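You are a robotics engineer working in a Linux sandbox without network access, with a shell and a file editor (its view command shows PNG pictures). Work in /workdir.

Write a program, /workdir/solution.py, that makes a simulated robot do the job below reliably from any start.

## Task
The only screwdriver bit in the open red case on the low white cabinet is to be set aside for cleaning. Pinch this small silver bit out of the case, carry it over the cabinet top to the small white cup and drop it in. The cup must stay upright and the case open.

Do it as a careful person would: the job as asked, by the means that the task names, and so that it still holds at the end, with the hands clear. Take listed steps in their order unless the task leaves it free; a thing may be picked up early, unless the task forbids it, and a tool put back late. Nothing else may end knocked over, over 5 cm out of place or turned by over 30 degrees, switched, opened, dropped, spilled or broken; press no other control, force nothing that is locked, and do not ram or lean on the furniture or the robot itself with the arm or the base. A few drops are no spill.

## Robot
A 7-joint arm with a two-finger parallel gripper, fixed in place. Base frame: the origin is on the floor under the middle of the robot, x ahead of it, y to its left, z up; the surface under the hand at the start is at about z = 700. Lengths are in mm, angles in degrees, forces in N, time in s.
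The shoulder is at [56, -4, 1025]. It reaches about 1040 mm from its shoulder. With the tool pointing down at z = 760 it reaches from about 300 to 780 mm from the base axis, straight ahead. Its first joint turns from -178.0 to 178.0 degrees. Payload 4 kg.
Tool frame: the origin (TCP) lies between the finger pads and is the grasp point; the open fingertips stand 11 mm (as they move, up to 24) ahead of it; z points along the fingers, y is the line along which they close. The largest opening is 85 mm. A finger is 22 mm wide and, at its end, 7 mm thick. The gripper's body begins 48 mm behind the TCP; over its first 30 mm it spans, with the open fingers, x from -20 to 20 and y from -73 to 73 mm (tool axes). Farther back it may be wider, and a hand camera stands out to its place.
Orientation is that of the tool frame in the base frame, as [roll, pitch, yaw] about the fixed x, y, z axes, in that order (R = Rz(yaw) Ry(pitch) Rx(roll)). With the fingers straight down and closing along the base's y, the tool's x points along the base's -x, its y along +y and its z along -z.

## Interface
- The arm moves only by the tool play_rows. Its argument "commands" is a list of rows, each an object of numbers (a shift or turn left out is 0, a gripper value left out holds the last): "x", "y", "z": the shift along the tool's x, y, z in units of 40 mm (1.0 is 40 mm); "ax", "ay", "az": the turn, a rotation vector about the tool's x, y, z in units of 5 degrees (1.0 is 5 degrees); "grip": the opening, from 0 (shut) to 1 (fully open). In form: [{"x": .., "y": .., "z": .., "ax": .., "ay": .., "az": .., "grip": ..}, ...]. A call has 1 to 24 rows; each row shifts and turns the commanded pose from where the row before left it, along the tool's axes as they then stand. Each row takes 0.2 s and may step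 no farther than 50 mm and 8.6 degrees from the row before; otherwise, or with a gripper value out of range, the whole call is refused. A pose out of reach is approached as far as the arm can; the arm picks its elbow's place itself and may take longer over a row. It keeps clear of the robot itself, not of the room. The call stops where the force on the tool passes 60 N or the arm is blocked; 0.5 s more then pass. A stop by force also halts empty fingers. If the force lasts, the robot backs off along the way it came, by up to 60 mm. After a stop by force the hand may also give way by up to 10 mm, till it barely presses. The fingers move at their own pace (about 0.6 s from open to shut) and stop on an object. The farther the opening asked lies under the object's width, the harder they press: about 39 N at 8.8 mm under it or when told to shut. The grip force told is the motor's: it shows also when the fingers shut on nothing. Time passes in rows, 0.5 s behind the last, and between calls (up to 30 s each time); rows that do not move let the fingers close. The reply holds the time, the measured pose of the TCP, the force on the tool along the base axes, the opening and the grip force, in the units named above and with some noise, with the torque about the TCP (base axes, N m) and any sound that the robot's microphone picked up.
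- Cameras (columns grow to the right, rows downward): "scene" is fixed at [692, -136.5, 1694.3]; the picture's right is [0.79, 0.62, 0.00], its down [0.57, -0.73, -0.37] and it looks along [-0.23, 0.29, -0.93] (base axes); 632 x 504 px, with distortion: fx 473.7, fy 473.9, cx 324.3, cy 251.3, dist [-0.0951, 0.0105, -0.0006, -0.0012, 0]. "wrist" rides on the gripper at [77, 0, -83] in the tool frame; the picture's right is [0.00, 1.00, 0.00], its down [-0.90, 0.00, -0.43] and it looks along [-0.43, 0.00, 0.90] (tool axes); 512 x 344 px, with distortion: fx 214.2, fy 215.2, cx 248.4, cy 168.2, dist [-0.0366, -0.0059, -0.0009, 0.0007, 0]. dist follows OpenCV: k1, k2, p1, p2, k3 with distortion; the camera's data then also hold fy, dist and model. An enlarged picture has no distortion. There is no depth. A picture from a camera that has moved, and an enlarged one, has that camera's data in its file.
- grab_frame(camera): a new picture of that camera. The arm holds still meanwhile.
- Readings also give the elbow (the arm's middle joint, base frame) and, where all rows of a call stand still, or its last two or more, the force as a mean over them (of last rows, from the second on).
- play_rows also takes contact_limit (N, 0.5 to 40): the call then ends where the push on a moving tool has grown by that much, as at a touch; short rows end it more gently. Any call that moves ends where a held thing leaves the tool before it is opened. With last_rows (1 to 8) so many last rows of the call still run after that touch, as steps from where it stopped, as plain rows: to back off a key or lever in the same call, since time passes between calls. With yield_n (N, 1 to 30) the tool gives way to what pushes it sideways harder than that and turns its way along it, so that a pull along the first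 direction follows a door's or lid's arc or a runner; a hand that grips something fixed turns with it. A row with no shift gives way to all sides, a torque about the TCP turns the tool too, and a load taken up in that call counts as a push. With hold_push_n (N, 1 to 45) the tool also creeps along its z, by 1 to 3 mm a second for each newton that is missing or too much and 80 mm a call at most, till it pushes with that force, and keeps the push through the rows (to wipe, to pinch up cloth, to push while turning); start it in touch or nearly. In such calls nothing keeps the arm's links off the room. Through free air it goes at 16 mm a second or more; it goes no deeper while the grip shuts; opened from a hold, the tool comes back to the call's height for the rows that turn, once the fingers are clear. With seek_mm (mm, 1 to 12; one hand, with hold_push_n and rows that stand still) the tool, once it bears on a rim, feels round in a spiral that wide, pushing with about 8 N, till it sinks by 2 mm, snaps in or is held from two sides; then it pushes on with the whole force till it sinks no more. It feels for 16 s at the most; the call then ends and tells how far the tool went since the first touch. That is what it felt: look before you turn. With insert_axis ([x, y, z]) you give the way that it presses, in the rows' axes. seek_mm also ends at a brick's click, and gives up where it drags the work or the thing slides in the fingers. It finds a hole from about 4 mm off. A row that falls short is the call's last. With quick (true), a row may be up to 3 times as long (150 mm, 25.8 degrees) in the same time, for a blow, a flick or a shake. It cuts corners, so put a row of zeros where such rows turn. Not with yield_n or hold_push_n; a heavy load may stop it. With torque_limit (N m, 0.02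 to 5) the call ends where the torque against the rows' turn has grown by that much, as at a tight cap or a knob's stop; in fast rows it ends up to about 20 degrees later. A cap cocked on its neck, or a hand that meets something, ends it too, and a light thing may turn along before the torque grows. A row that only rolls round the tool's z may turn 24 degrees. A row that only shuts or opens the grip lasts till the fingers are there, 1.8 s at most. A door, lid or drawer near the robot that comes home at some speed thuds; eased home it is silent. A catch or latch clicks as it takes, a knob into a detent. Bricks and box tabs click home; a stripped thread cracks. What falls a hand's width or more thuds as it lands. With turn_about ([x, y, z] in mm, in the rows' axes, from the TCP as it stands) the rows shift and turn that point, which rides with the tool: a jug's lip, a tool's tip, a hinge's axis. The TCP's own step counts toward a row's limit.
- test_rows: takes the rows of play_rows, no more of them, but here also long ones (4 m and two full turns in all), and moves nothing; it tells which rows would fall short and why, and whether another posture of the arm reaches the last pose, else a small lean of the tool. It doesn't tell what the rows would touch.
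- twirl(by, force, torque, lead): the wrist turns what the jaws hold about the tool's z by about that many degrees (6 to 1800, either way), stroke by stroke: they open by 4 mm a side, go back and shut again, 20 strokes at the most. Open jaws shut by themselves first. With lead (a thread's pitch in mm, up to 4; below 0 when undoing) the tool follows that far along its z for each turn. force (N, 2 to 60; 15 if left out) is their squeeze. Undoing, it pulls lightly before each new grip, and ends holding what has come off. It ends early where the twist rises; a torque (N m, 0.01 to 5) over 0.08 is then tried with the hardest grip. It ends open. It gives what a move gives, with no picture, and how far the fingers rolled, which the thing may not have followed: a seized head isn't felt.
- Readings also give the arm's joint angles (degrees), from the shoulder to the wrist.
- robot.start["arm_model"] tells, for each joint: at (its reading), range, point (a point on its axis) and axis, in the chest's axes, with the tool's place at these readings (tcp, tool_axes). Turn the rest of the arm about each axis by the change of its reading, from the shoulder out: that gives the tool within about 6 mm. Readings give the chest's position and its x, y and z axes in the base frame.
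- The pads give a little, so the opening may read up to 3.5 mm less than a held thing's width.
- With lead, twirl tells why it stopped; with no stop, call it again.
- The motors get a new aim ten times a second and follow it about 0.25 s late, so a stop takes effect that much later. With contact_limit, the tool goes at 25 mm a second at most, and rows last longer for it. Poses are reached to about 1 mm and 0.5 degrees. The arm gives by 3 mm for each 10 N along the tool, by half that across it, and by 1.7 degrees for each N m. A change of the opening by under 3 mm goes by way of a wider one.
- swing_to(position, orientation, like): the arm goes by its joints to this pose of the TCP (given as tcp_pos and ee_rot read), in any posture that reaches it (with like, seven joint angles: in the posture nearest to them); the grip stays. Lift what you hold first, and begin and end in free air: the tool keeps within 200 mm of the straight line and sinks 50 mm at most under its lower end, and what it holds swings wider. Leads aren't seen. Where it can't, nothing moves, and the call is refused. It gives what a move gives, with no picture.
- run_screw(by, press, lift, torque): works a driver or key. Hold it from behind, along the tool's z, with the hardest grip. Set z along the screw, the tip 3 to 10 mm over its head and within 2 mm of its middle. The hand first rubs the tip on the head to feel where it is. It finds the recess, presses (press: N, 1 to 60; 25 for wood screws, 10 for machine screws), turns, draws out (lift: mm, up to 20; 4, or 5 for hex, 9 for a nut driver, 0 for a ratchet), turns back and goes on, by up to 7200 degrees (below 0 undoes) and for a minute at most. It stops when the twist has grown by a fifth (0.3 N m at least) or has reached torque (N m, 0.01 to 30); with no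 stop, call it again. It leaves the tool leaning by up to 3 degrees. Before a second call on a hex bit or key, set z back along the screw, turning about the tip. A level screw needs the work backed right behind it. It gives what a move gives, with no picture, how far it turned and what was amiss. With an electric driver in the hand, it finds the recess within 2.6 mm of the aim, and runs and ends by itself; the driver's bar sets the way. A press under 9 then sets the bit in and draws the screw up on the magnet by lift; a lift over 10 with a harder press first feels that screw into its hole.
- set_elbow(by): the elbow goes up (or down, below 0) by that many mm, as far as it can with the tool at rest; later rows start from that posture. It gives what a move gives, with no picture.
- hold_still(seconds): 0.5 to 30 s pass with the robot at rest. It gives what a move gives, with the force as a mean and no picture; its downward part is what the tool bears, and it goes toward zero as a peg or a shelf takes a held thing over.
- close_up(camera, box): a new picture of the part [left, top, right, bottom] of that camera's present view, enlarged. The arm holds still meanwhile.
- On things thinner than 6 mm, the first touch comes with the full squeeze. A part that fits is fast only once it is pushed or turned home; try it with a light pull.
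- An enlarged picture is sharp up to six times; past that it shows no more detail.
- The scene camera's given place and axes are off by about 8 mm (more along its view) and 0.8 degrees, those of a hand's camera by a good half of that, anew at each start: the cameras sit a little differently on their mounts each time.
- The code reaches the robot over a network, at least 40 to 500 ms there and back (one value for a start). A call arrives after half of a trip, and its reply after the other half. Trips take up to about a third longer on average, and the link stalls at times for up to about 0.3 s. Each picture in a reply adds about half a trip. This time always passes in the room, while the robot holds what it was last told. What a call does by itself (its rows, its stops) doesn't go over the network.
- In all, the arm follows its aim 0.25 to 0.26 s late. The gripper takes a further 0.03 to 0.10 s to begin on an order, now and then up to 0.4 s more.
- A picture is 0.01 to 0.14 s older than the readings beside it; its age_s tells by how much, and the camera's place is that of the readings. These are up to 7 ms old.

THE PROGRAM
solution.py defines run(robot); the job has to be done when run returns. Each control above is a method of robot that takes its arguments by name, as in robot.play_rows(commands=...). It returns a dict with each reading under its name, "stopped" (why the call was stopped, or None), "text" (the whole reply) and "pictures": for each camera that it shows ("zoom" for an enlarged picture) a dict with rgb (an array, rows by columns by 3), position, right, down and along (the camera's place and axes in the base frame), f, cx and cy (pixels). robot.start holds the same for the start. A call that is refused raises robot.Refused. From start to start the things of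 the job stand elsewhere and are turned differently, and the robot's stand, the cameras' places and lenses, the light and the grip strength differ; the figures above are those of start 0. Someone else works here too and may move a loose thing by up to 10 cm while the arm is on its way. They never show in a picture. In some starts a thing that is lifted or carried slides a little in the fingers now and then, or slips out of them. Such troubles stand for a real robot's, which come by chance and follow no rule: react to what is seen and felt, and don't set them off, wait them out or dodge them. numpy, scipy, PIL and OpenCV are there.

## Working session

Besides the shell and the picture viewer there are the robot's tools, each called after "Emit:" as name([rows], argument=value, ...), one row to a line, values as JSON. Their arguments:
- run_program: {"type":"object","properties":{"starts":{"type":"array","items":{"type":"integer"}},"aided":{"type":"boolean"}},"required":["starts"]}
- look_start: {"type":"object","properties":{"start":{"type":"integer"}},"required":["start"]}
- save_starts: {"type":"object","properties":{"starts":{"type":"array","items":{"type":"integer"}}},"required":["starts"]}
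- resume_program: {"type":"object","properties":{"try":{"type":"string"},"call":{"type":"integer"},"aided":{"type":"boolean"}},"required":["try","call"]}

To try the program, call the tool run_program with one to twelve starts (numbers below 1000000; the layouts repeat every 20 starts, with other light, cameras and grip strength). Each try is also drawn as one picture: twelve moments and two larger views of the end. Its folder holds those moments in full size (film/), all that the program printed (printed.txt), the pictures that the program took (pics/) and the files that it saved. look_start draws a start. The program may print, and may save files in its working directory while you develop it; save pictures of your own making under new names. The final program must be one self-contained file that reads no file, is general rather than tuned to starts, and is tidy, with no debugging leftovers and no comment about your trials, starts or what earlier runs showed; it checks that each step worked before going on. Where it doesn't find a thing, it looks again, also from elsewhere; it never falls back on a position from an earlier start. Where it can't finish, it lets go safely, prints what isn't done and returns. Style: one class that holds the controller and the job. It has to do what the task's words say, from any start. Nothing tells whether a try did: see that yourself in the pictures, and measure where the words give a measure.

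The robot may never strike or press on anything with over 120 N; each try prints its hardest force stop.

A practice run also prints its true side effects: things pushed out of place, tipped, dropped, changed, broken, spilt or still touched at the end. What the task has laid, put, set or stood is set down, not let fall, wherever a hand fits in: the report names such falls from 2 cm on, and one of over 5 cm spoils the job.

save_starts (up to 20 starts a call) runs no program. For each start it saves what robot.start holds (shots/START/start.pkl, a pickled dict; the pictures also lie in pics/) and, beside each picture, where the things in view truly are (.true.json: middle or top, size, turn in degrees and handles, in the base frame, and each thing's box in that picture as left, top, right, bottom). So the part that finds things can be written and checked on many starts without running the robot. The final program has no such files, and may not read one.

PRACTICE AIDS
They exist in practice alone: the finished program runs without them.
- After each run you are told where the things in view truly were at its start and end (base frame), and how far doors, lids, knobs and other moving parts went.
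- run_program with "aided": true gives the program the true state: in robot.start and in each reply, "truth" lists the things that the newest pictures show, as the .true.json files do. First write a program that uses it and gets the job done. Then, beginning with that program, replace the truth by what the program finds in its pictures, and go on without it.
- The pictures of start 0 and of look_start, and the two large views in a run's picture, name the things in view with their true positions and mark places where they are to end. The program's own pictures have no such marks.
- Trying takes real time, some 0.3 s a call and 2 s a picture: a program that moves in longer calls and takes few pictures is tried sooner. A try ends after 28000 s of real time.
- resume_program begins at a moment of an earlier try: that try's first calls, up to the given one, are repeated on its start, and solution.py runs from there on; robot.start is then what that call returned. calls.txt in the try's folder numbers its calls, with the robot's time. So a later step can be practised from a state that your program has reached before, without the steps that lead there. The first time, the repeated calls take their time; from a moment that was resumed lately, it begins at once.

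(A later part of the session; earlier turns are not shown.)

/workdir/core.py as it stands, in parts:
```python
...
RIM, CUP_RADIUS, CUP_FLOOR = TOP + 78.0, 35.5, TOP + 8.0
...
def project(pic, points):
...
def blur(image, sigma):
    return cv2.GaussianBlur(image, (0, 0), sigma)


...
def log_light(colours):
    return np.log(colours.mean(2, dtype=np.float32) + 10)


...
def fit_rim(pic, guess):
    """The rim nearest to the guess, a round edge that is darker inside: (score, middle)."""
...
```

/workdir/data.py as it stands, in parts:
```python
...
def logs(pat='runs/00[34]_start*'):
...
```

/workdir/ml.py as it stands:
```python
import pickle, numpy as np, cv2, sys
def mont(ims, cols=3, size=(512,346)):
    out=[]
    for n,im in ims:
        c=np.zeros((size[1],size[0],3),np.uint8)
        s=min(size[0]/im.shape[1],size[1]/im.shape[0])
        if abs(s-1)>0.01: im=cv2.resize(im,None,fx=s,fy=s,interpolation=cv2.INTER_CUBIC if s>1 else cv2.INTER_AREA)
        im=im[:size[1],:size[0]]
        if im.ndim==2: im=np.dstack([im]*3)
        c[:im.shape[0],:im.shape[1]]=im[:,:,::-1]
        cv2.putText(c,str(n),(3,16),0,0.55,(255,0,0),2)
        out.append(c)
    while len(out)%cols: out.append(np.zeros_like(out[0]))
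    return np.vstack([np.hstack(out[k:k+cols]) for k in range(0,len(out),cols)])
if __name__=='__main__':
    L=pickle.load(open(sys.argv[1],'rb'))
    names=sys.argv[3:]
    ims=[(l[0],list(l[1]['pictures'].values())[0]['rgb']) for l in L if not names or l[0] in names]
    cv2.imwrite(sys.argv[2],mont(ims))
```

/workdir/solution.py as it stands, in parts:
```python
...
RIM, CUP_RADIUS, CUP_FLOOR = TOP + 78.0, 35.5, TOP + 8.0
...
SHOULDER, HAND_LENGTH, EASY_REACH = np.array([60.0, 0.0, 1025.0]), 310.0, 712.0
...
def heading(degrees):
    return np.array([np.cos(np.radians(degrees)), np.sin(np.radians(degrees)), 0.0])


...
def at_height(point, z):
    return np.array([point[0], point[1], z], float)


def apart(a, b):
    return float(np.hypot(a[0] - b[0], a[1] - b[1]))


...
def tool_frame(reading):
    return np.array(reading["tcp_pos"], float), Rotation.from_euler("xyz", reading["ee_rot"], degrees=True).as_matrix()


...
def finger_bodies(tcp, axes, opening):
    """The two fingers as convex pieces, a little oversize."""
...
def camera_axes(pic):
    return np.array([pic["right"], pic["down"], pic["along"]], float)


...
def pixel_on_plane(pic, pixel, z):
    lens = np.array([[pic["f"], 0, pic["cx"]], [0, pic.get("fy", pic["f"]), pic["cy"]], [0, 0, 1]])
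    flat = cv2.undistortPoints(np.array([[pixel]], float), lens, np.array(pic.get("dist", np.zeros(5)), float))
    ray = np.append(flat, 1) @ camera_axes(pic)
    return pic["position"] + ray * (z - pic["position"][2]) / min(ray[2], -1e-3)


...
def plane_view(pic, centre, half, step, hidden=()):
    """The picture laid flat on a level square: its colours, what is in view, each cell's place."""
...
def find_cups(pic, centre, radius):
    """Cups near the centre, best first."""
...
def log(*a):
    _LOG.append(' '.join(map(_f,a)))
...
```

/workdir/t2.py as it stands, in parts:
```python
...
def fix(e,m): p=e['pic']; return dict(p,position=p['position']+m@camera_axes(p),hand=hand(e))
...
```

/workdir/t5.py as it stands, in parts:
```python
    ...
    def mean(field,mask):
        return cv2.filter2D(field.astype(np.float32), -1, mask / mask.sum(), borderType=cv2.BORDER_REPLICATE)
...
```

View /workdir/runs/007_start124/film.png

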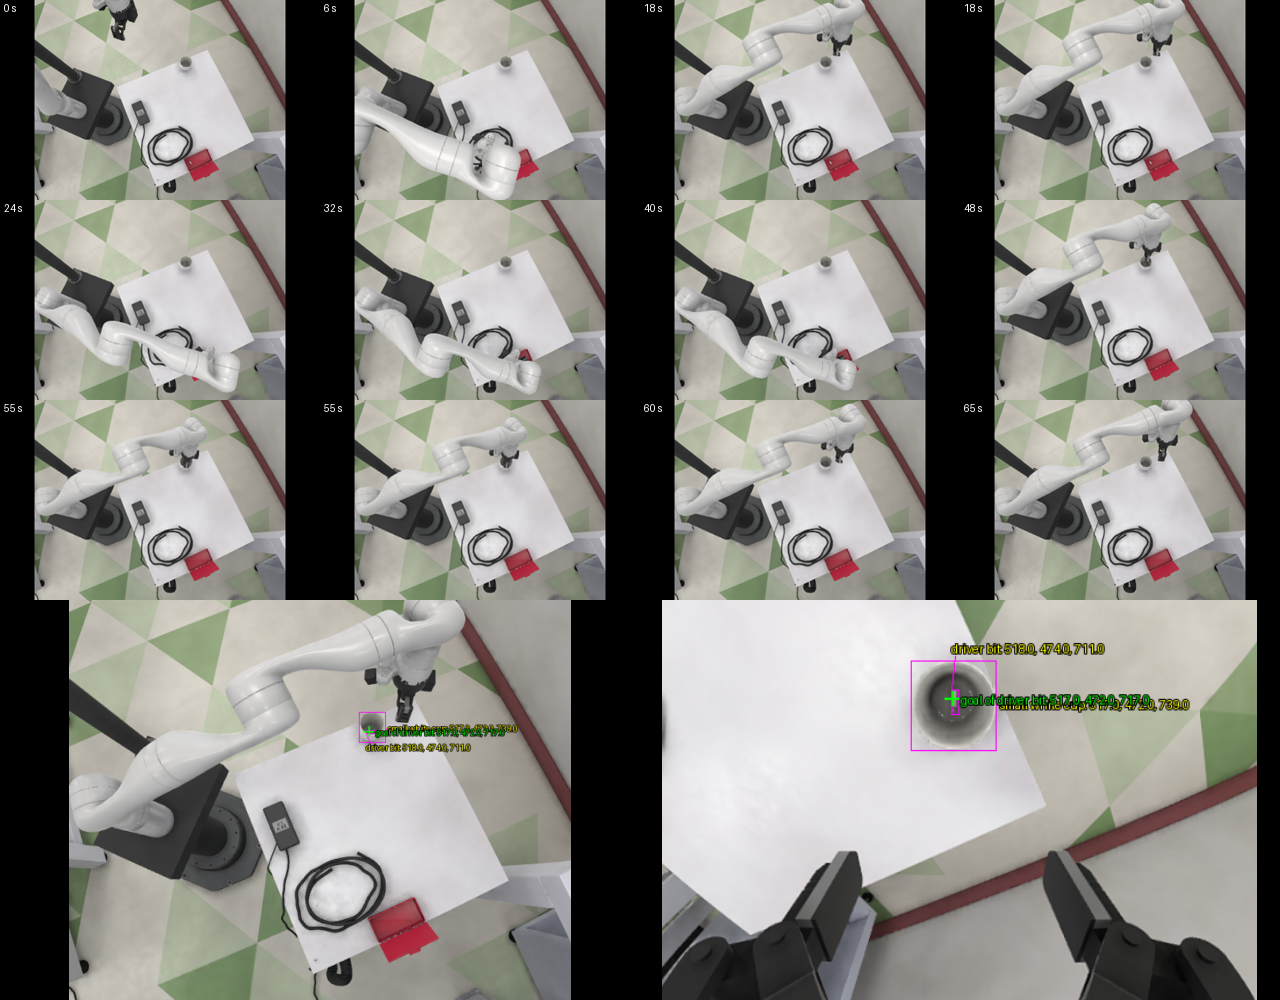

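```bash
cd /workdir && cat > rec.py <<'EOF'
from solution import *
import pickle, glob, re, os
from ml import mont
def calls(d):
    """list of (name, args, pic with hand + corrected position, reading)"""
    C=pickle.load(open(d+'/calls.pkl','rb')); out=[]; rd=C[0][2]
    L=open(d+'/log.txt').read(); m=re.search(r'calib \S+ \[(.*?)\]',L); shift=np.array(m.group(1).split(),float)
    for i,(n,k,o) in enumerate(C):
        if 'tcp_pos' in o: rd=o
        for cam,p in o.get('pictures',{}).items():
            if cam!='scene':
                p=dict(p,position=p['position']+shift@camera_axes(p),hand=finger_bodies(*tool_frame(rd),rd['grip_width']))
            out.append(dict(i=i,cam=cam,pic=p,rd=rd,k=k))
    return out
def true_cup(n):
    import json
    T={t['name']:t for t in json.load(open(f'shots/{n%20}/pics/000_scene.true.json'))['things']}
    return at_height(T['small white cup']['centre'],RIM)
def runs(pat):
    return {int(re.search(r'start(\d+)',d).group(1)):d for d in sorted(glob.glob(pat))}
EOF
python - <<'EOF'
from rec import *
ims=[]
for n in (121,122,128,130,120,126):
    P=calls(f'runs/007_start{n}'); W=[p for p in P if p['cam']=='wrist']
    ims+=[(f'{n} conf',W[1]['pic']['rgb']),(f'{n} in',W[5]['pic']['rgb']),(f'{n} chk',P[-1]['pic']['rgb'])]
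cv2.imwrite('v/a.png',mont(ims,6,(320,216)))
P=calls('runs/007_start124'); s=[p for p in P if p['cam']=='scene'][0]['pic']
cv2.imwrite('v/b.png',s['rgb'][...,::-1])
EOF
```

```text
(no output)
```

View /workdir/v/a.png

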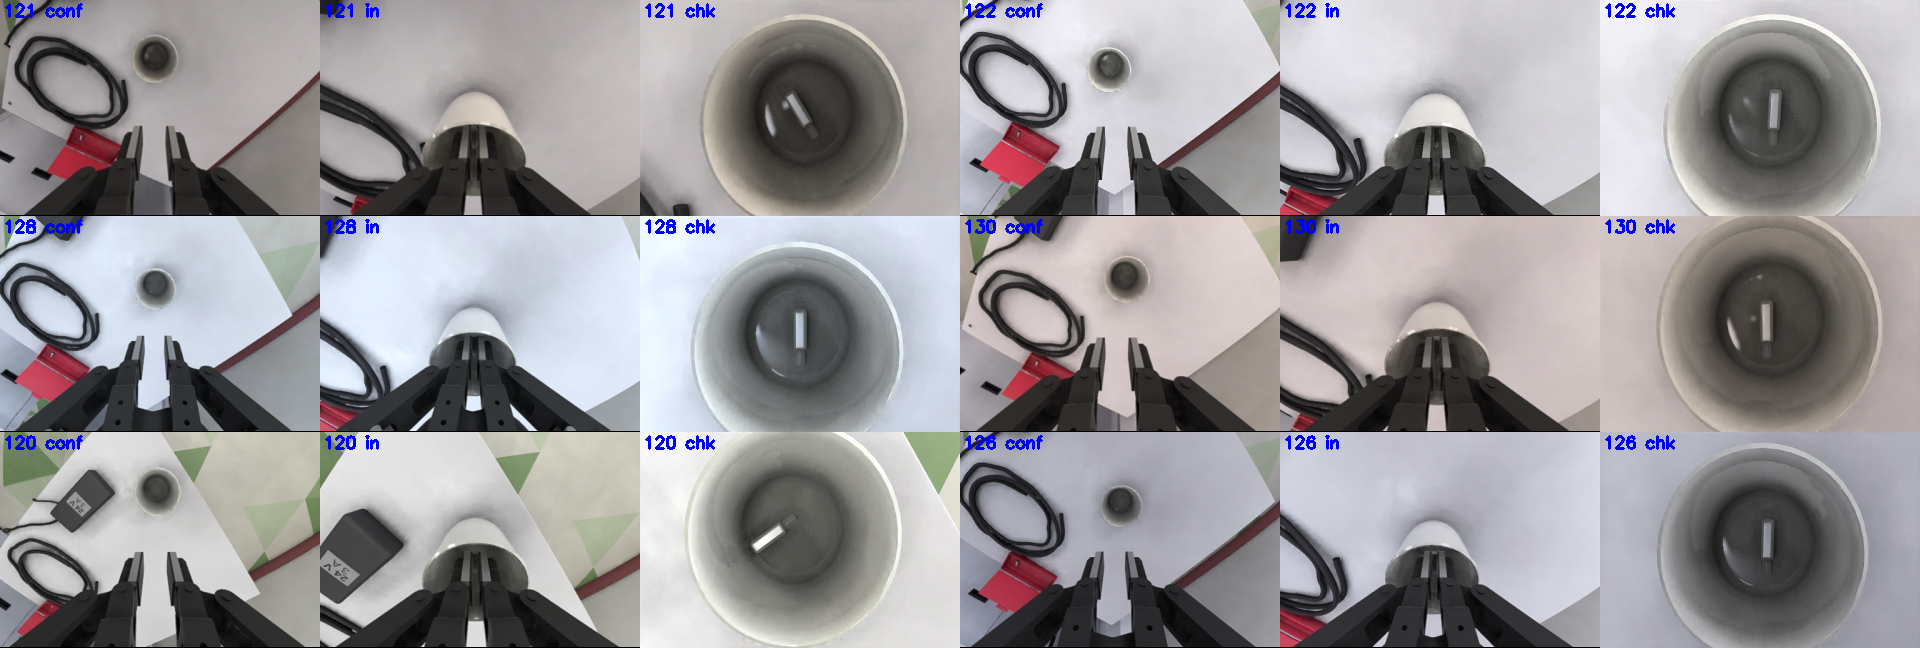

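View /workdir/v/b.png

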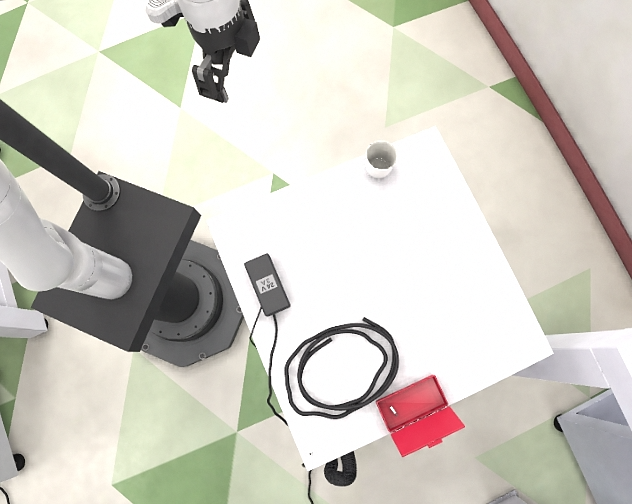

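```bash
cd /workdir && cat > t7.py <<'EOF'
from rec import *
import solution as S
P=calls('runs/007_start124'); s=[p for p in P if p['cam']=='scene'][0]['pic']
for px in [(470,0),(632,275)]: print('wall',pixel_on_plane(s,px,0))
for px in [(436,127),(553,352),(308,468),(205,210)]: print('top',pixel_on_plane(s,px,700))
def feats(pic,c):
    colours, seen, places = plane_view(pic, c, 45, 0.5)
    d=np.linalg.norm(places-c,axis=2); w=np.percentile(pic['rgb'],80); mn=colours.min(2)
    f=lambda a,b,q=50:(np.percentile(mn[seen&(d>a)&(d<b)],q)/w if (seen&(d>a)&(d<b)).any() else 0)
    return [seen[(d>33)&(d<36)].mean(),f(32,35),f(32,35,15),f(24,30),f(0,15)]
rows=[]
orig=S.fit_rim
for n,d in runs('runs/00[67]_*').items():
    P=calls(d); t=true_cup(n)
    W=[p for p in P if p['cam'] in('wrist','scene') and p['rd']['tcp_pos'][2]>870]
    for p in W:
        got=[]
        def spy(pic,g):
            r=orig(pic,g); got.append(r); return r
        S.fit_rim=spy
        c=SHOULDER+520*heading(0) if p['cam']=='scene' else np.array(p['rd']['tcp_pos'])
        S.find_cups(p['pic'],c,600 if p['cam']=='scene' else 300)
        best=max([g for g in got if apart(g[1],t)<30],key=lambda g:g[0],default=None)
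        for g in got:
            if g is best or (apart(g[1],t)>30 and g[0]>0.5):
                rows.append((g is best,p['cam'],n,p['i'],round(g[0],2),g[1][:2].round(),round(apart(g[1],t)),np.round(feats(p['pic'],g[1]),2).tolist()))
for r in sorted(rows,key=lambda r:(r[0],r[1],r[4])): print(*r)
EOF
python t7.py
```

```text
wall [ 603.9 1725.     0. ]
wall [1602.8  748.     0. ]
top [616.1 631.3 700. ]
top [1040.   215.4  700. ]
top [ 620.  -208.3  700. ]
top [181.2 226.6 700. ]
False scene 123 0 0.5 [432.  90.] 220 [1.0, 0.51, 0.32, 0.33, 0.34]
False scene 105 7 0.51 [ 668. -208.] 427 [1.0, 0.63, 0.27, 0.18, 0.15]
False scene 124 0 0.51 [431.  84.] 398 [1.0, 0.85, 0.41, 0.41, 0.41]
False scene 129 0 0.51 [344. 148.] 281 [1.0, 0.85, 0.34, 0.34, 0.34]
False scene 131 0 0.51 [456. 111.] 253 [1.0, 0.62, 0.31, 0.32, 0.32]
False scene 131 0 0.51 [390. 178.] 270 [1.0, 0.78, 0.32, 0.32, 0.32]
False scene 105 0 0.52 [ 668. -208.] 427 [1.0, 0.63, 0.27, 0.19, 0.16]
False scene 127 0 0.52 [452. 118.] 268 [1.0, 0.68, 0.29, 0.3, 0.32]
False scene 100 0 0.53 [502.  56.] 229 [1.0, 0.73, 0.33, 0.34, 0.33]
False scene 111 0 0.54 [476. 118.] 234 [1.0, 0.56, 0.3, 0.31, 0.31]
False scene 125 0 0.54 [ 368. -102.] 281 [1.0, 0.57, 0.26, 0.26, 0.28]
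False scene 100 7 0.55 [502.  56.] 229 [1.0, 0.68, 0.3, 0.31, 0.3]
False scene 111 7 0.55 [476. 118.] 234 [1.0, 0.55, 0.29, 0.3, 0.3]
False scene 121 0 0.55 [439. 144.] 212 [1.0, 0.8, 0.3, 0.31, 0.3]
False scene 116 0 0.56 [363. 152.] 438 [1.0, 0.91, 0.34, 0.34, 0.33]
False scene 120 0 0.56 [ 556. -414.] 695 [1.0, 0.57, 0.28, 0.28, 0.25]
False scene 125 0 0.56 [456.  63.] 101 [1.0, 0.5, 0.27, 0.27, 0.28]
False scene 105 0 0.57 [375.  96.] 109 [1.0, 0.8, 0.35, 0.34, 0.34]
False scene 105 7 0.57 [374.  95.] 110 [1.0, 0.76, 0.31, 0.31, 0.31]
False scene 116 0 0.57 [430.  87.] 438 [1.0, 0.69, 0.33, 0.34, 0.33]
False scene 122 0 0.57 [128. 498.] 518 [1.0, 0.64, 0.24, 0.47, 0.36]
False scene 126 0 0.57 [435.  71.] 245 [1.0, 0.54, 0.32, 0.32, 0.32]
False scene 100 0 0.58 [436. 122.] 146 [1.0, 0.84, 0.36, 0.34, 0.33]
False scene 122 0 0.58 [444.  86.] 198 [1.0, 0.54, 0.32, 0.33, 0.33]
False scene 128 0 0.58 [352. 155.] 215 [1.0, 0.83, 0.35, 0.36, 0.35]
False scene 127 0 0.6 [ 696. -138.] 537 [1.0, 0.68, 0.29, 0.17, 0.15]
False scene 124 0 0.64 [ 675. -168.] 659 [1.0, 0.76, 0.32, 0.2, 0.19]
False scene 125 0 0.64 [389. 130.] 79 [1.0, 0.62, 0.28, 0.29, 0.3]
False scene 125 0 0.66 [  74. -307.] 609 [1.0, 0.75, 0.62, 0.64, 0.58]
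False scene 120 0 0.68 [423. 158.] 109 [1.0, 0.81, 0.36, 0.36, 0.36]
False wrist 100 11 0.51 [ 753. -246.] 617 [0.52, 0.5, 0.19, 0.36, 0.48]
False wrist 122 0 0.52 [366. 163.] 222 [0.87, 0.8, 0.37, 0.5, 0.34]
False wrist 126 0 0.52 [509. 288.] 83 [1.0, 0.85, 0.82, 0.78, 0.93]
False wrist 130 9 0.52 [ 822. -288.] 598 [0.49, 0.84, 0.45, 0.2, 0.73]
False wrist 125 0 0.53 [375. 100.] 106 [1.0, 0.8, 0.3, 0.7, 0.31]
False wrist 131 0 0.53 [399. 118.] 292 [1.0, 0.74, 0.33, 0.35, 0.35]
False wrist 128 0 0.54 [363.  94.] 246 [1.0, 0.63, 0.33, 0.34, 0.34]
False wrist 100 6 0.55 [493.  98.] 187 [0.71, 0.68, 0.32, 0.33, 0.33]
False wrist 111 0 0.55 [373. 183.] 285 [1.0, 0.89, 0.41, 0.67, 0.3]
False wrist 111 9 0.55 [ 854. -311.] 636 [1.0, 0.89, 0.49, 0.47, 0.22]
False wrist 128 0 0.55 [412.  46.] 256 [1.0, 0.63, 0.32, 0.32, 0.32]
False wrist 130 0 0.56 [190. 279.] 338 [0.73, 0.76, 0.42, 0.44, 0.42]
False wrist 124 7 0.57 [594. 190.] 293 [0.34, 0.84, 0.55, 0.36, 0.0]
False wrist 127 7 0.57 [446. 182.] 209 [0.54, 0.63, 0.31, 0.33, 0.34]
False wrist 127 0 0.58 [374. 171.] 257 [1.0, 0.86, 0.32, 0.64, 0.3]
False wrist 105 6 0.59 [459.  54.] 110 [0.63, 0.68, 0.5, 0.31, 0.31]
False wrist 111 9 0.59 [452. 112.] 255 [0.58, 0.57, 0.41, 0.3, 0.31]
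False wrist 128 7 0.59 [425. 129.] 179 [0.52, 0.69, 0.32, 0.25, 0.31]
False wrist 123 0 0.6 [353. 176.] 226 [1.0, 0.85, 0.4, 0.39, 0.38]
False wrist 129 0 0.6 [347. 165.] 271 [1.0, 0.93, 0.41, 0.59, 0.37]
False wrist 130 7 0.65 [426. 121.] 148 [0.49, 0.69, 0.48, 0.28, 0.31]
False wrist 100 0 0.68 [380. 279.] 32 [1.0, 0.81, 0.35, 0.7, 1.03]
False wrist 126 0 0.68 [324. 185.] 275 [1.0, 0.8, 0.34, 0.32, 0.33]
False wrist 100 0 0.7 [392. 170.] 98 [1.0, 0.79, 0.38, 0.36, 0.36]
False wrist 116 0 0.7 [330. 191.] 441 [1.0, 0.74, 0.31, 0.31, 0.32]
False wrist 130 0 0.7 [338. 181.] 194 [1.0, 0.87, 0.38, 0.35, 0.35]
False wrist 121 0 0.71 [389. 178.] 254 [1.0, 0.86, 0.4, 0.37, 0.34]
False wrist 124 0 0.75 [330. 184.] 343 [1.0, 0.86, 0.38, 0.36, 0.37]
True scene 116 7 0.64 [693. 436.] 5 [1.0, 0.88, 0.76, 0.56, 0.33]
True scene 105 7 0.7 [447. 146.] 23 [1.0, 0.81, 0.74, 0.46, 0.43]
True scene 105 0 0.71 [447. 146.] 23 [1.0, 0.84, 0.77, 0.51, 0.48]
True scene 120 0 0.81 [421. 263.] 11 [1.0, 0.84, 0.77, 0.58, 0.96]
True scene 125 0 0.82 [450. 170.] 11 [1.0, 0.74, 0.67, 0.48, 0.35]
True scene 128 0 0.82 [531. 274.] 2 [1.0, 0.82, 0.72, 0.53, 0.43]
True scene 111 0 0.84 [643. 288.] 5 [1.0, 0.85, 0.69, 0.51, 0.36]
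True scene 131 0 0.84 [632. 276.] 12 [1.0, 0.8, 0.69, 0.51, 0.4]
True scene 116 0 0.85 [693. 436.] 5 [1.0, 0.85, 0.75, 0.56, 0.39]
True scene 129 0 0.85 [594. 274.] 3 [1.0, 0.84, 0.65, 0.58, 0.39]
True scene 100 0 0.86 [424. 246.] 24 [1.0, 0.87, 0.77, 0.56, 0.39]
True scene 121 0 0.87 [658. 201.] 16 [1.0, 0.77, 0.67, 0.48, 0.41]
True scene 124 0 0.9 [520. 472.] 3 [1.0, 0.9, 0.81, 0.65, 0.47]
True scene 130 0 0.92 [533. 214.] 18 [1.0, 0.76, 0.58, 0.55, 0.36]
True scene 122 0 0.93 [580. 246.] 11 [1.0, 0.75, 0.58, 0.52, 0.37]
True scene 126 0 0.93 [579. 254.] 12 [1.0, 0.79, 0.64, 0.57, 0.41]
True scene 127 0 0.94 [520. 378.] 12 [1.0, 0.77, 0.6, 0.58, 0.41]
True scene 123 0 0.95 [547. 278.] 13 [1.0, 0.77, 0.62, 0.57, 0.41]
True wrist 122 7 0.7 [573. 237.] 3 [1.0, 0.9, 0.76, 0.57, 0.34]
True wrist 126 7 0.71 [586. 263.] 2 [1.0, 0.84, 0.71, 0.53, 0.31]
True wrist 131 7 0.71 [637. 285.] 2 [1.0, 0.85, 0.7, 0.52, 0.28]
True wrist 130 7 0.73 [524. 234.] 3 [1.0, 0.79, 0.69, 0.5, 0.26]
True wrist 121 7 0.74 [640. 206.] 3 [1.0, 0.84, 0.71, 0.49, 0.24]
True wrist 122 0 0.74 [570. 238.] 5 [1.0, 0.94, 0.82, 0.6, 0.39]
True wrist 128 7 0.75 [532. 272.] 1 [1.0, 0.83, 0.73, 0.54, 0.32]
True wrist 120 7 0.76 [409. 266.] 1 [1.0, 0.85, 0.75, 0.55, 0.29]
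True wrist 111 0 0.77 [641. 288.] 3 [1.0, 0.87, 0.68, 0.59, 0.48]
True wrist 125 7 0.77 [458. 164.] 2 [1.0, 0.8, 0.7, 0.52, 0.37]
True wrist 129 7 0.77 [595. 271.] 1 [1.0, 0.75, 0.63, 0.46, 0.28]
True wrist 124 7 0.78 [516. 473.] 1 [1.0, 0.79, 0.71, 0.55, 0.35]
True wrist 111 9 0.82 [641. 287.] 3 [1.0, 0.91, 0.61, 0.6, 0.51]
True wrist 127 7 0.84 [530. 372.] 2 [1.0, 0.76, 0.62, 0.52, 0.34]
True wrist 125 0 0.86 [457. 162.] 4 [1.0, 0.81, 0.6, 0.57, 0.36]
True wrist 123 7 0.88 [557. 271.] 1 [1.0, 0.78, 0.65, 0.57, 0.39]
True wrist 130 0 0.92 [523. 234.] 4 [1.0, 0.83, 0.66, 0.58, 0.44]
True wrist 100 0 0.93 [412. 262.] 4 [1.0, 0.85, 0.66, 0.56, 0.36]
True wrist 123 0 0.94 [554. 271.] 4 [1.0, 0.84, 0.71, 0.6, 0.44]
True wrist 127 0 0.95 [528. 368.] 6 [1.0, 0.85, 0.63, 0.6, 0.45]
True wrist 124 0 0.97 [518. 473.] 2 [1.0, 0.84, 0.7, 0.63, 0.48]
True wrist 129 0 0.97 [594. 272.] 2 [1.0, 0.79, 0.6, 0.5, 0.38]
```

```bash
cd /workdir && cat > t8.py <<'EOF'
from rec import *
def feats(pic,c):
    colours, seen, places = plane_view(pic, c, 45, 0.5)
    d=np.linalg.norm(places-c,axis=2); w=np.percentile(pic['rgb'],80); mn=colours.min(2)
    f=lambda a,b,q=50:(np.percentile(mn[seen&(d>a)&(d<b)],q)/w if (seen&(d>a)&(d<b)).any() else 0)
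    return [seen[(d>33)&(d<36)].mean(),f(32,35),f(32,35,15)]
for n,d in runs('runs/007_*').items():
    P=calls(d); t=true_cup(n); W=[p for p in P if p['cam']=='wrist'][3:]
    o=[]
    for p in W:
        s,c=fit_rim(p['pic'],t)
        off=[fit_rim(p['pic'],t+r*heading(a)) for r in (45,80) for a in range(0,360,60)]
        o.append('%.2f %.1f %s off %.2f'%(s,apart(c,t),np.round(feats(p['pic'],c),2).tolist(),max(f[0] for f in off)))
    print(n,' | '.join(o))
import t2
D=t2.logs(); M=pickle.load(open('cal34.pkl','rb'))
for n,d in D.items():
    o=[]
    for k in ['cup120','cup85','check']:
        e=d[k]; t=at_height(e['T']['small white cup']['centre'],RIM); p=t2.fix(e,M[n]); s,c=fit_rim(p,t)
        o.append('%.2f %.1f %s'%(s,apart(c,t),np.round(feats(p,c),2).tolist()))
    print(n,' | '.join(o))
EOF
python t8.py
```

```text
120 0.78 0.0 [0.72, 0.84, 0.64] off 0.49 | 0.79 0.5 [0.68, 0.74, 0.52] off 0.38 | 0.73 1.0 [0.41, 0.55, 0.37] off 0.43 | 0.75 1.1 [1.0, 0.86, 0.73] off 0.24
121 0.77 1.4 [0.75, 0.81, 0.53] off 0.48 | 0.78 1.1 [0.69, 0.71, 0.49] off 0.45 | 0.52 1.1 [0.34, 0.66, 0.44] off 0.45 | 0.78 2.5 [1.0, 0.84, 0.67] off 0.26
122 0.75 1.1 [0.76, 0.81, 0.57] off 0.48 | 0.77 1.1 [0.69, 0.71, 0.56] off 0.44 | 0.54 1.6 [0.34, 0.75, 0.49] off 0.42 | 0.76 2.1 [1.0, 0.87, 0.72] off 0.26
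123 0.89 1.0 [0.69, 0.73, 0.55] off 0.54 | 0.90 1.0 [0.67, 0.66, 0.53] off 0.41 | 0.74 1.8 [0.4, 0.58, 0.41] off 0.42 | 0.82 3.2 [1.0, 0.81, 0.71] off 0.22
124 0.85 0.5 [0.7, 0.7, 0.49] off 0.45 | 0.87 0.5 [0.69, 0.61, 0.43] off 0.34 | 0.61 1.8 [0.36, 0.61, 0.41] off 0.34 | 0.78 2.1 [1.0, 0.8, 0.69] off 0.22
125 0.81 1.6 [0.72, 0.77, 0.59] off 0.45 | 0.86 1.0 [0.66, 0.65, 0.5] off 0.37 | 0.72 1.0 [0.4, 0.5, 0.32] off 0.31 | 0.79 3.0 [1.0, 0.79, 0.67] off 0.34
126 0.78 1.8 [0.72, 0.8, 0.62] off 0.47 | 0.80 1.8 [0.68, 0.71, 0.47] off 0.42 | 0.72 2.1 [0.41, 0.68, 0.42] off 0.43 | 0.75 2.5 [1.0, 0.85, 0.68] off 0.25
127 0.86 1.0 [0.72, 0.66, 0.45] off 0.53 | 0.84 0.5 [0.68, 0.61, 0.44] off 0.46 | 0.67 1.0 [0.4, 0.59, 0.37] off 0.49 | 0.80 2.5 [1.0, 0.76, 0.64] off 0.23
128 0.80 0.7 [0.74, 0.76, 0.58] off 0.47 | 0.82 0.5 [0.68, 0.69, 0.48] off 0.42 | 0.54 1.8 [0.36, 0.78, 0.43] off 0.50 | 0.77 1.6 [1.0, 0.82, 0.68] off 0.27
129 0.82 0.0 [0.77, 0.67, 0.49] off 0.49 | 0.84 0.0 [0.69, 0.6, 0.42] off 0.44 | 0.58 1.4 [0.37, 0.71, 0.36] off 0.48 | 0.77 1.8 [1.0, 0.74, 0.59] off 0.23
130 0.78 2.1 [0.72, 0.76, 0.58] off 0.43 | 0.82 0.7 [0.66, 0.67, 0.48] off 0.40 | 0.74 0.5 [0.42, 0.59, 0.37] off 0.39 | 0.77 1.8 [1.0, 0.81, 0.67] off 0.27
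131 0.79 1.0 [0.71, 0.79, 0.59] off 0.46 | 0.79 0.5 [0.66, 0.72, 0.5] off 0.40 | 0.70 1.6 [0.4, 0.67, 0.38] off 0.54 | 0.76 1.4 [1.0, 0.85, 0.68] off 0.23
1 0.76 0.0 [0.8, 0.86, 0.63] | 0.78 0.0 [0.69, 0.77, 0.51] | 0.76 0.5 [1.0, 0.92, 0.71]
2 0.76 0.7 [0.8, 0.81, 0.67] | 0.84 1.1 [0.69, 0.7, 0.53] | 0.77 1.1 [1.0, 0.87, 0.71]
3 0.77 1.1 [0.8, 0.81, 0.59] | 0.77 1.1 [0.7, 0.75, 0.53] | 0.79 1.1 [1.0, 0.86, 0.68]
4 0.86 1.1 [0.76, 0.75, 0.58] | 0.87 0.7 [0.68, 0.68, 0.51] | 0.83 2.1 [1.0, 0.8, 0.7]
5 0.53 13.8 [0.93, 0.92, 0.73] | 0.75 0.7 [0.68, 0.86, 0.57] | 0.59 1.6 [1.0, 0.99, 0.82]
6 0.88 1.6 [0.75, 0.66, 0.53] | 0.87 1.6 [0.68, 0.59, 0.47] | 0.84 2.7 [1.0, 0.69, 0.57]
7 0.82 1.0 [0.8, 0.73, 0.56] | 0.84 0.0 [0.69, 0.6, 0.44] | 0.83 1.6 [1.0, 0.75, 0.64]
8 0.80 1.6 [0.79, 0.74, 0.55] | 0.88 1.6 [0.68, 0.66, 0.45] | 0.78 1.6 [1.0, 0.77, 0.62]
9 0.76 0.7 [0.79, 0.81, 0.61] | 0.78 0.7 [0.68, 0.74, 0.54] | 0.80 1.6 [1.0, 0.85, 0.67]
10 0.75 1.1 [0.78, 0.82, 0.56] | 0.74 1.6 [0.69, 0.77, 0.49] | 0.76 1.0 [1.0, 0.89, 0.66]
11 0.74 0.5 [0.81, 0.8, 0.62] | 0.79 0.0 [0.68, 0.67, 0.48] | 0.78 0.7 [1.0, 0.83, 0.63]
12 0.79 1.5 [0.79, 0.84, 0.69] | 0.81 0.5 [0.69, 0.8, 0.59] | 0.80 1.6 [1.0, 0.78, 0.68]
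13 0.78 0.7 [0.78, 0.75, 0.52] | 0.85 0.5 [0.69, 0.7, 0.5] | 0.78 2.1 [1.0, 0.8, 0.7]
14 0.78 0.7 [0.76, 0.84, 0.63] | 0.78 0.5 [0.67, 0.72, 0.5] | 0.81 1.4 [1.0, 0.86, 0.69]
15 0.81 1.5 [0.93, 0.78, 0.57] | 0.80 1.1 [0.71, 0.71, 0.5] | 0.82 1.8 [0.75, 0.83, 0.74]
16 0.69 1.8 [1.0, 0.86, 0.7] | 0.72 1.1 [0.76, 0.73, 0.54] | 0.81 4.3 [0.7, 0.86, 0.74]
17 0.79 1.0 [0.79, 0.8, 0.59] | 0.86 0.5 [0.69, 0.71, 0.48] | 0.77 1.1 [1.0, 0.86, 0.74]
18 0.77 1.4 [0.8, 0.92, 0.62] | 0.77 1.1 [0.69, 0.84, 0.54] | 0.72 1.1 [1.0, 0.99, 0.75]
19 0.75 0.7 [0.78, 0.88, 0.68] | 0.77 0.5 [0.68, 0.73, 0.5] | 0.78 0.5 [1.0, 0.86, 0.71]
20 0.82 0.5 [0.78, 0.8, 0.63] | 0.87 0.5 [0.68, 0.71, 0.54] | 0.81 1.1 [1.0, 0.79, 0.68]
21 0.78 1.5 [0.8, 0.82, 0.58] | 0.81 0.5 [0.7, 0.73, 0.48] | 0.80 0.7 [1.0, 0.9, 0.64]
22 0.74 1.6 [0.8, 0.78, 0.63] | 0.83 1.1 [0.7, 0.66, 0.49] | 0.81 1.6 [1.0, 0.8, 0.66]
23 0.76 1.0 [0.8, 0.81, 0.65] | 0.81 0.0 [0.68, 0.72, 0.53] | 0.80 0.7 [1.0, 0.84, 0.68]
24 0.80 1.8 [0.8, 0.87, 0.67] | 0.80 1.1 [0.68, 0.78, 0.52] | 0.81 2.1 [1.0, 0.92, 0.74]
```

```bash
cd /workdir && python - <<'EOF'
from rec import *
import t2
D=t2.logs(); M=pickle.load(open('cal34.pkl','rb'))
ims=[]
for n in (5,18,12):
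  for k in ['cup120','cup85','check']:
    e=D[n][k]; t=at_height(e['T']['small white cup']['centre'],RIM); p=t2.fix(e,M[n]); s,c=fit_rim(p,t)
    im=p['rgb'].copy()
    for a in range(0,360,15): cv2.circle(im,tuple(project(p,c+CUP_RADIUS*heading(a)).astype(int).tolist()),1,(255,0,0),-1)
    ims.append((f'{n} {k} {s:.2f}',im))
cv2.imwrite('v/a.png',mont(ims))
EOF
```

```text
(no output)
```

View /workdir/v/a.png

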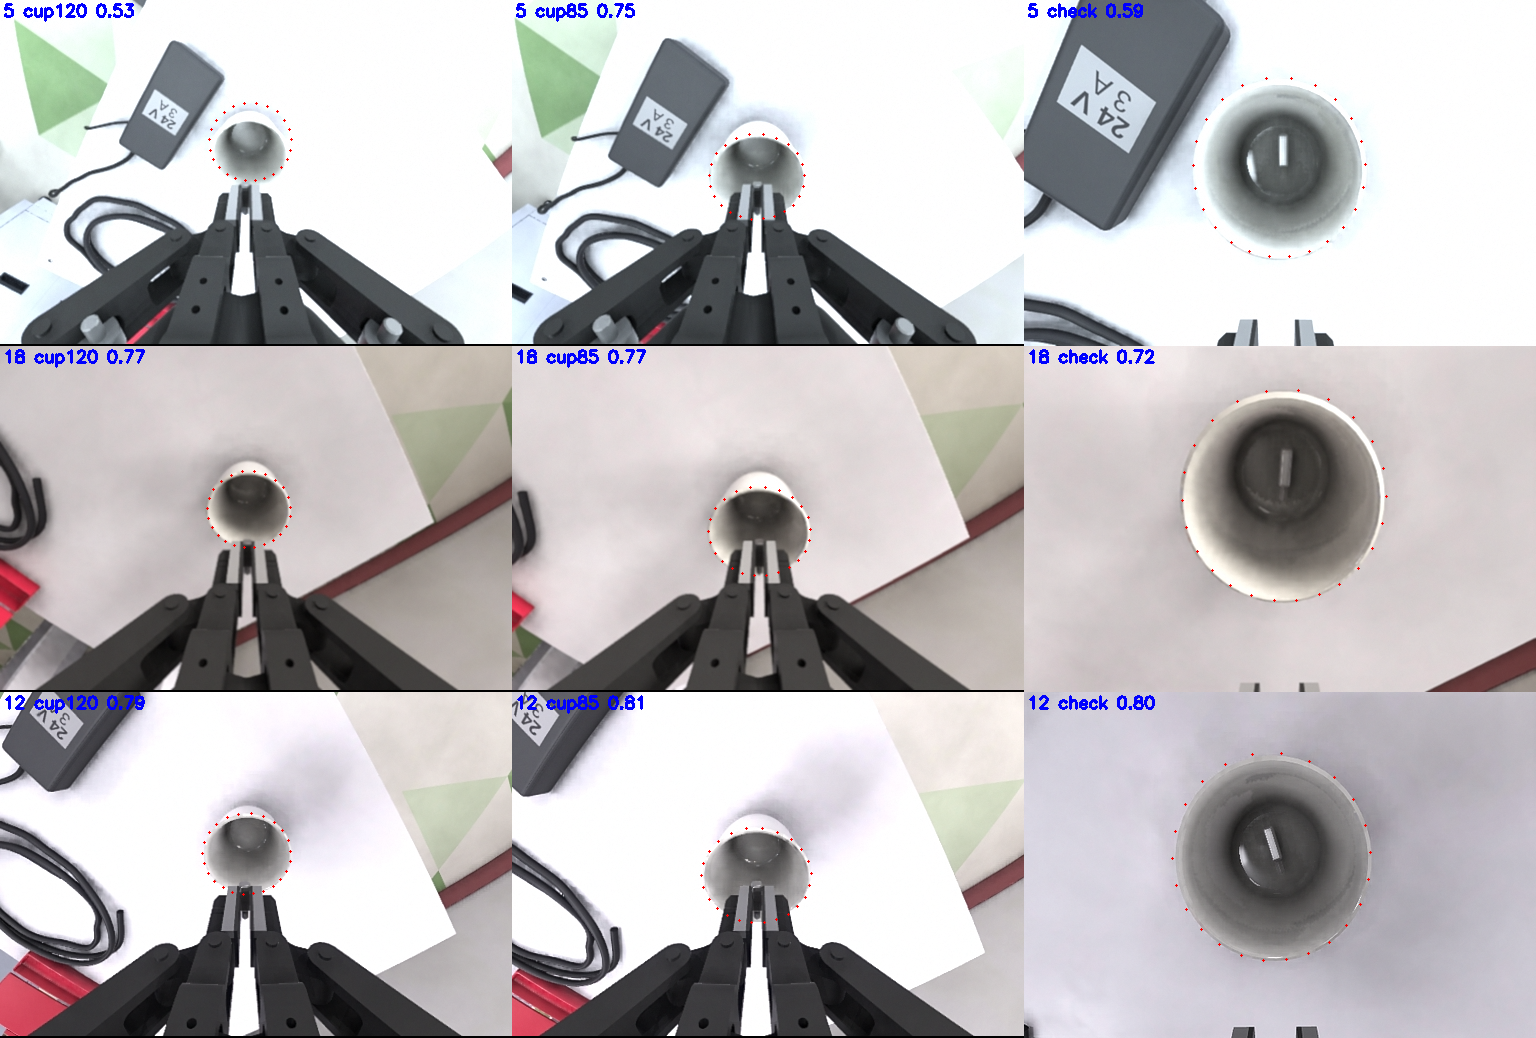

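```bash
cd /workdir && cat > t9.py <<'EOF'
from rec import *
import t2
D=t2.logs(); M=pickle.load(open('cal34.pkl','rb'))
def prof(pic,c):
    step=0.5
    colours, seen, places = plane_view(pic, c, 45, step)
    sigma = max(0.7, 0.7 * np.linalg.norm(c - pic["position"]) / pic["f"]) / step
    gy, gx = np.gradient(blur(log_light(colours), sigma) * sigma)
    size = np.sqrt(gx ** 2 + gy ** 2 + 0.008 ** 2)
    d=places-c; r=np.linalg.norm(d,axis=2)+1e-6
    u=(gx*d[...,0]+gy*d[...,1])/r/size; v=(gy*d[...,0]-gx*d[...,1])/r/size
    R=range(28,41)
    return np.array([(u*u-v*v)[seen&(abs(r-k)<0.5)].mean() for k in R]),np.array([u[seen&(abs(r-k)<0.5)].mean() for k in R]),colours,seen
np.set_printoptions(precision=2)
ims=[]
for n,k in [(5,'cup120'),(5,'cup85'),(5,'check'),(18,'cup120'),(12,'cup120'),(4,'cup120')]:
    e=D[n][k]; t=at_height(e['T']['small white cup']['centre'],RIM); p=t2.fix(e,M[n]); a,b,col,seen=prof(p,t); print(n,k,a,'\n         ',b)
    im=np.clip(col*(0.6+0.4*seen[...,None]),0,255).astype(np.uint8); cv2.circle(im,(90,90),71,(255,0,0),1); ims.append((n,im))
cv2.imwrite('v/a.png',mont(ims,6,(270,270)))
EOF
python t9.py
```

```text
5 cup120 [0.39 0.38 0.38 0.38 0.4  0.56 0.57 0.46 0.27 0.1  0.1  0.05 0.08] 
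          [ 0.5   0.52  0.5   0.46  0.57  0.66  0.61  0.48  0.22 -0.12 -0.17 -0.09 -0.04]
5 cup85 [0.24 0.25 0.29 0.33 0.52 0.78 0.79 0.72 0.62 0.27 0.11 0.06 0.05] 
          [ 0.49  0.56  0.62  0.66  0.81  0.89  0.77  0.75  0.51 -0.01 -0.15 -0.05 -0.03]
5 check [0.89 0.84 0.72 0.58 0.6  0.64 0.66 0.57 0.52 0.18 0.11 0.13 0.14] 
          [ 0.95  0.92  0.79  0.64  0.67  0.46  0.23  0.34  0.18 -0.15 -0.01  0.03 -0.01]
18 cup120 [0.4  0.46 0.48 0.53 0.77 0.88 0.95 0.89 0.62 0.43 0.33 0.16 0.16] 
          [ 0.65  0.71  0.73  0.72  0.72  0.55  0.41  0.36  0.01 -0.12 -0.13 -0.04  0.04]
12 cup120 [0.49 0.54 0.62 0.7  0.84 0.92 0.81 0.68 0.45 0.29 0.15 0.1  0.15] 
          [ 0.57  0.58  0.56  0.67  0.92  0.96  0.77  0.43  0.21  0.25  0.13 -0.    0.01]
4 cup120 [0.41 0.43 0.45 0.5  0.63 0.88 0.93 0.88 0.63 0.46 0.32 0.15 0.18] 
          [ 0.56  0.62  0.66  0.63  0.79  0.95  0.97  0.93  0.54 -0.01 -0.11 -0.    0.09]
```

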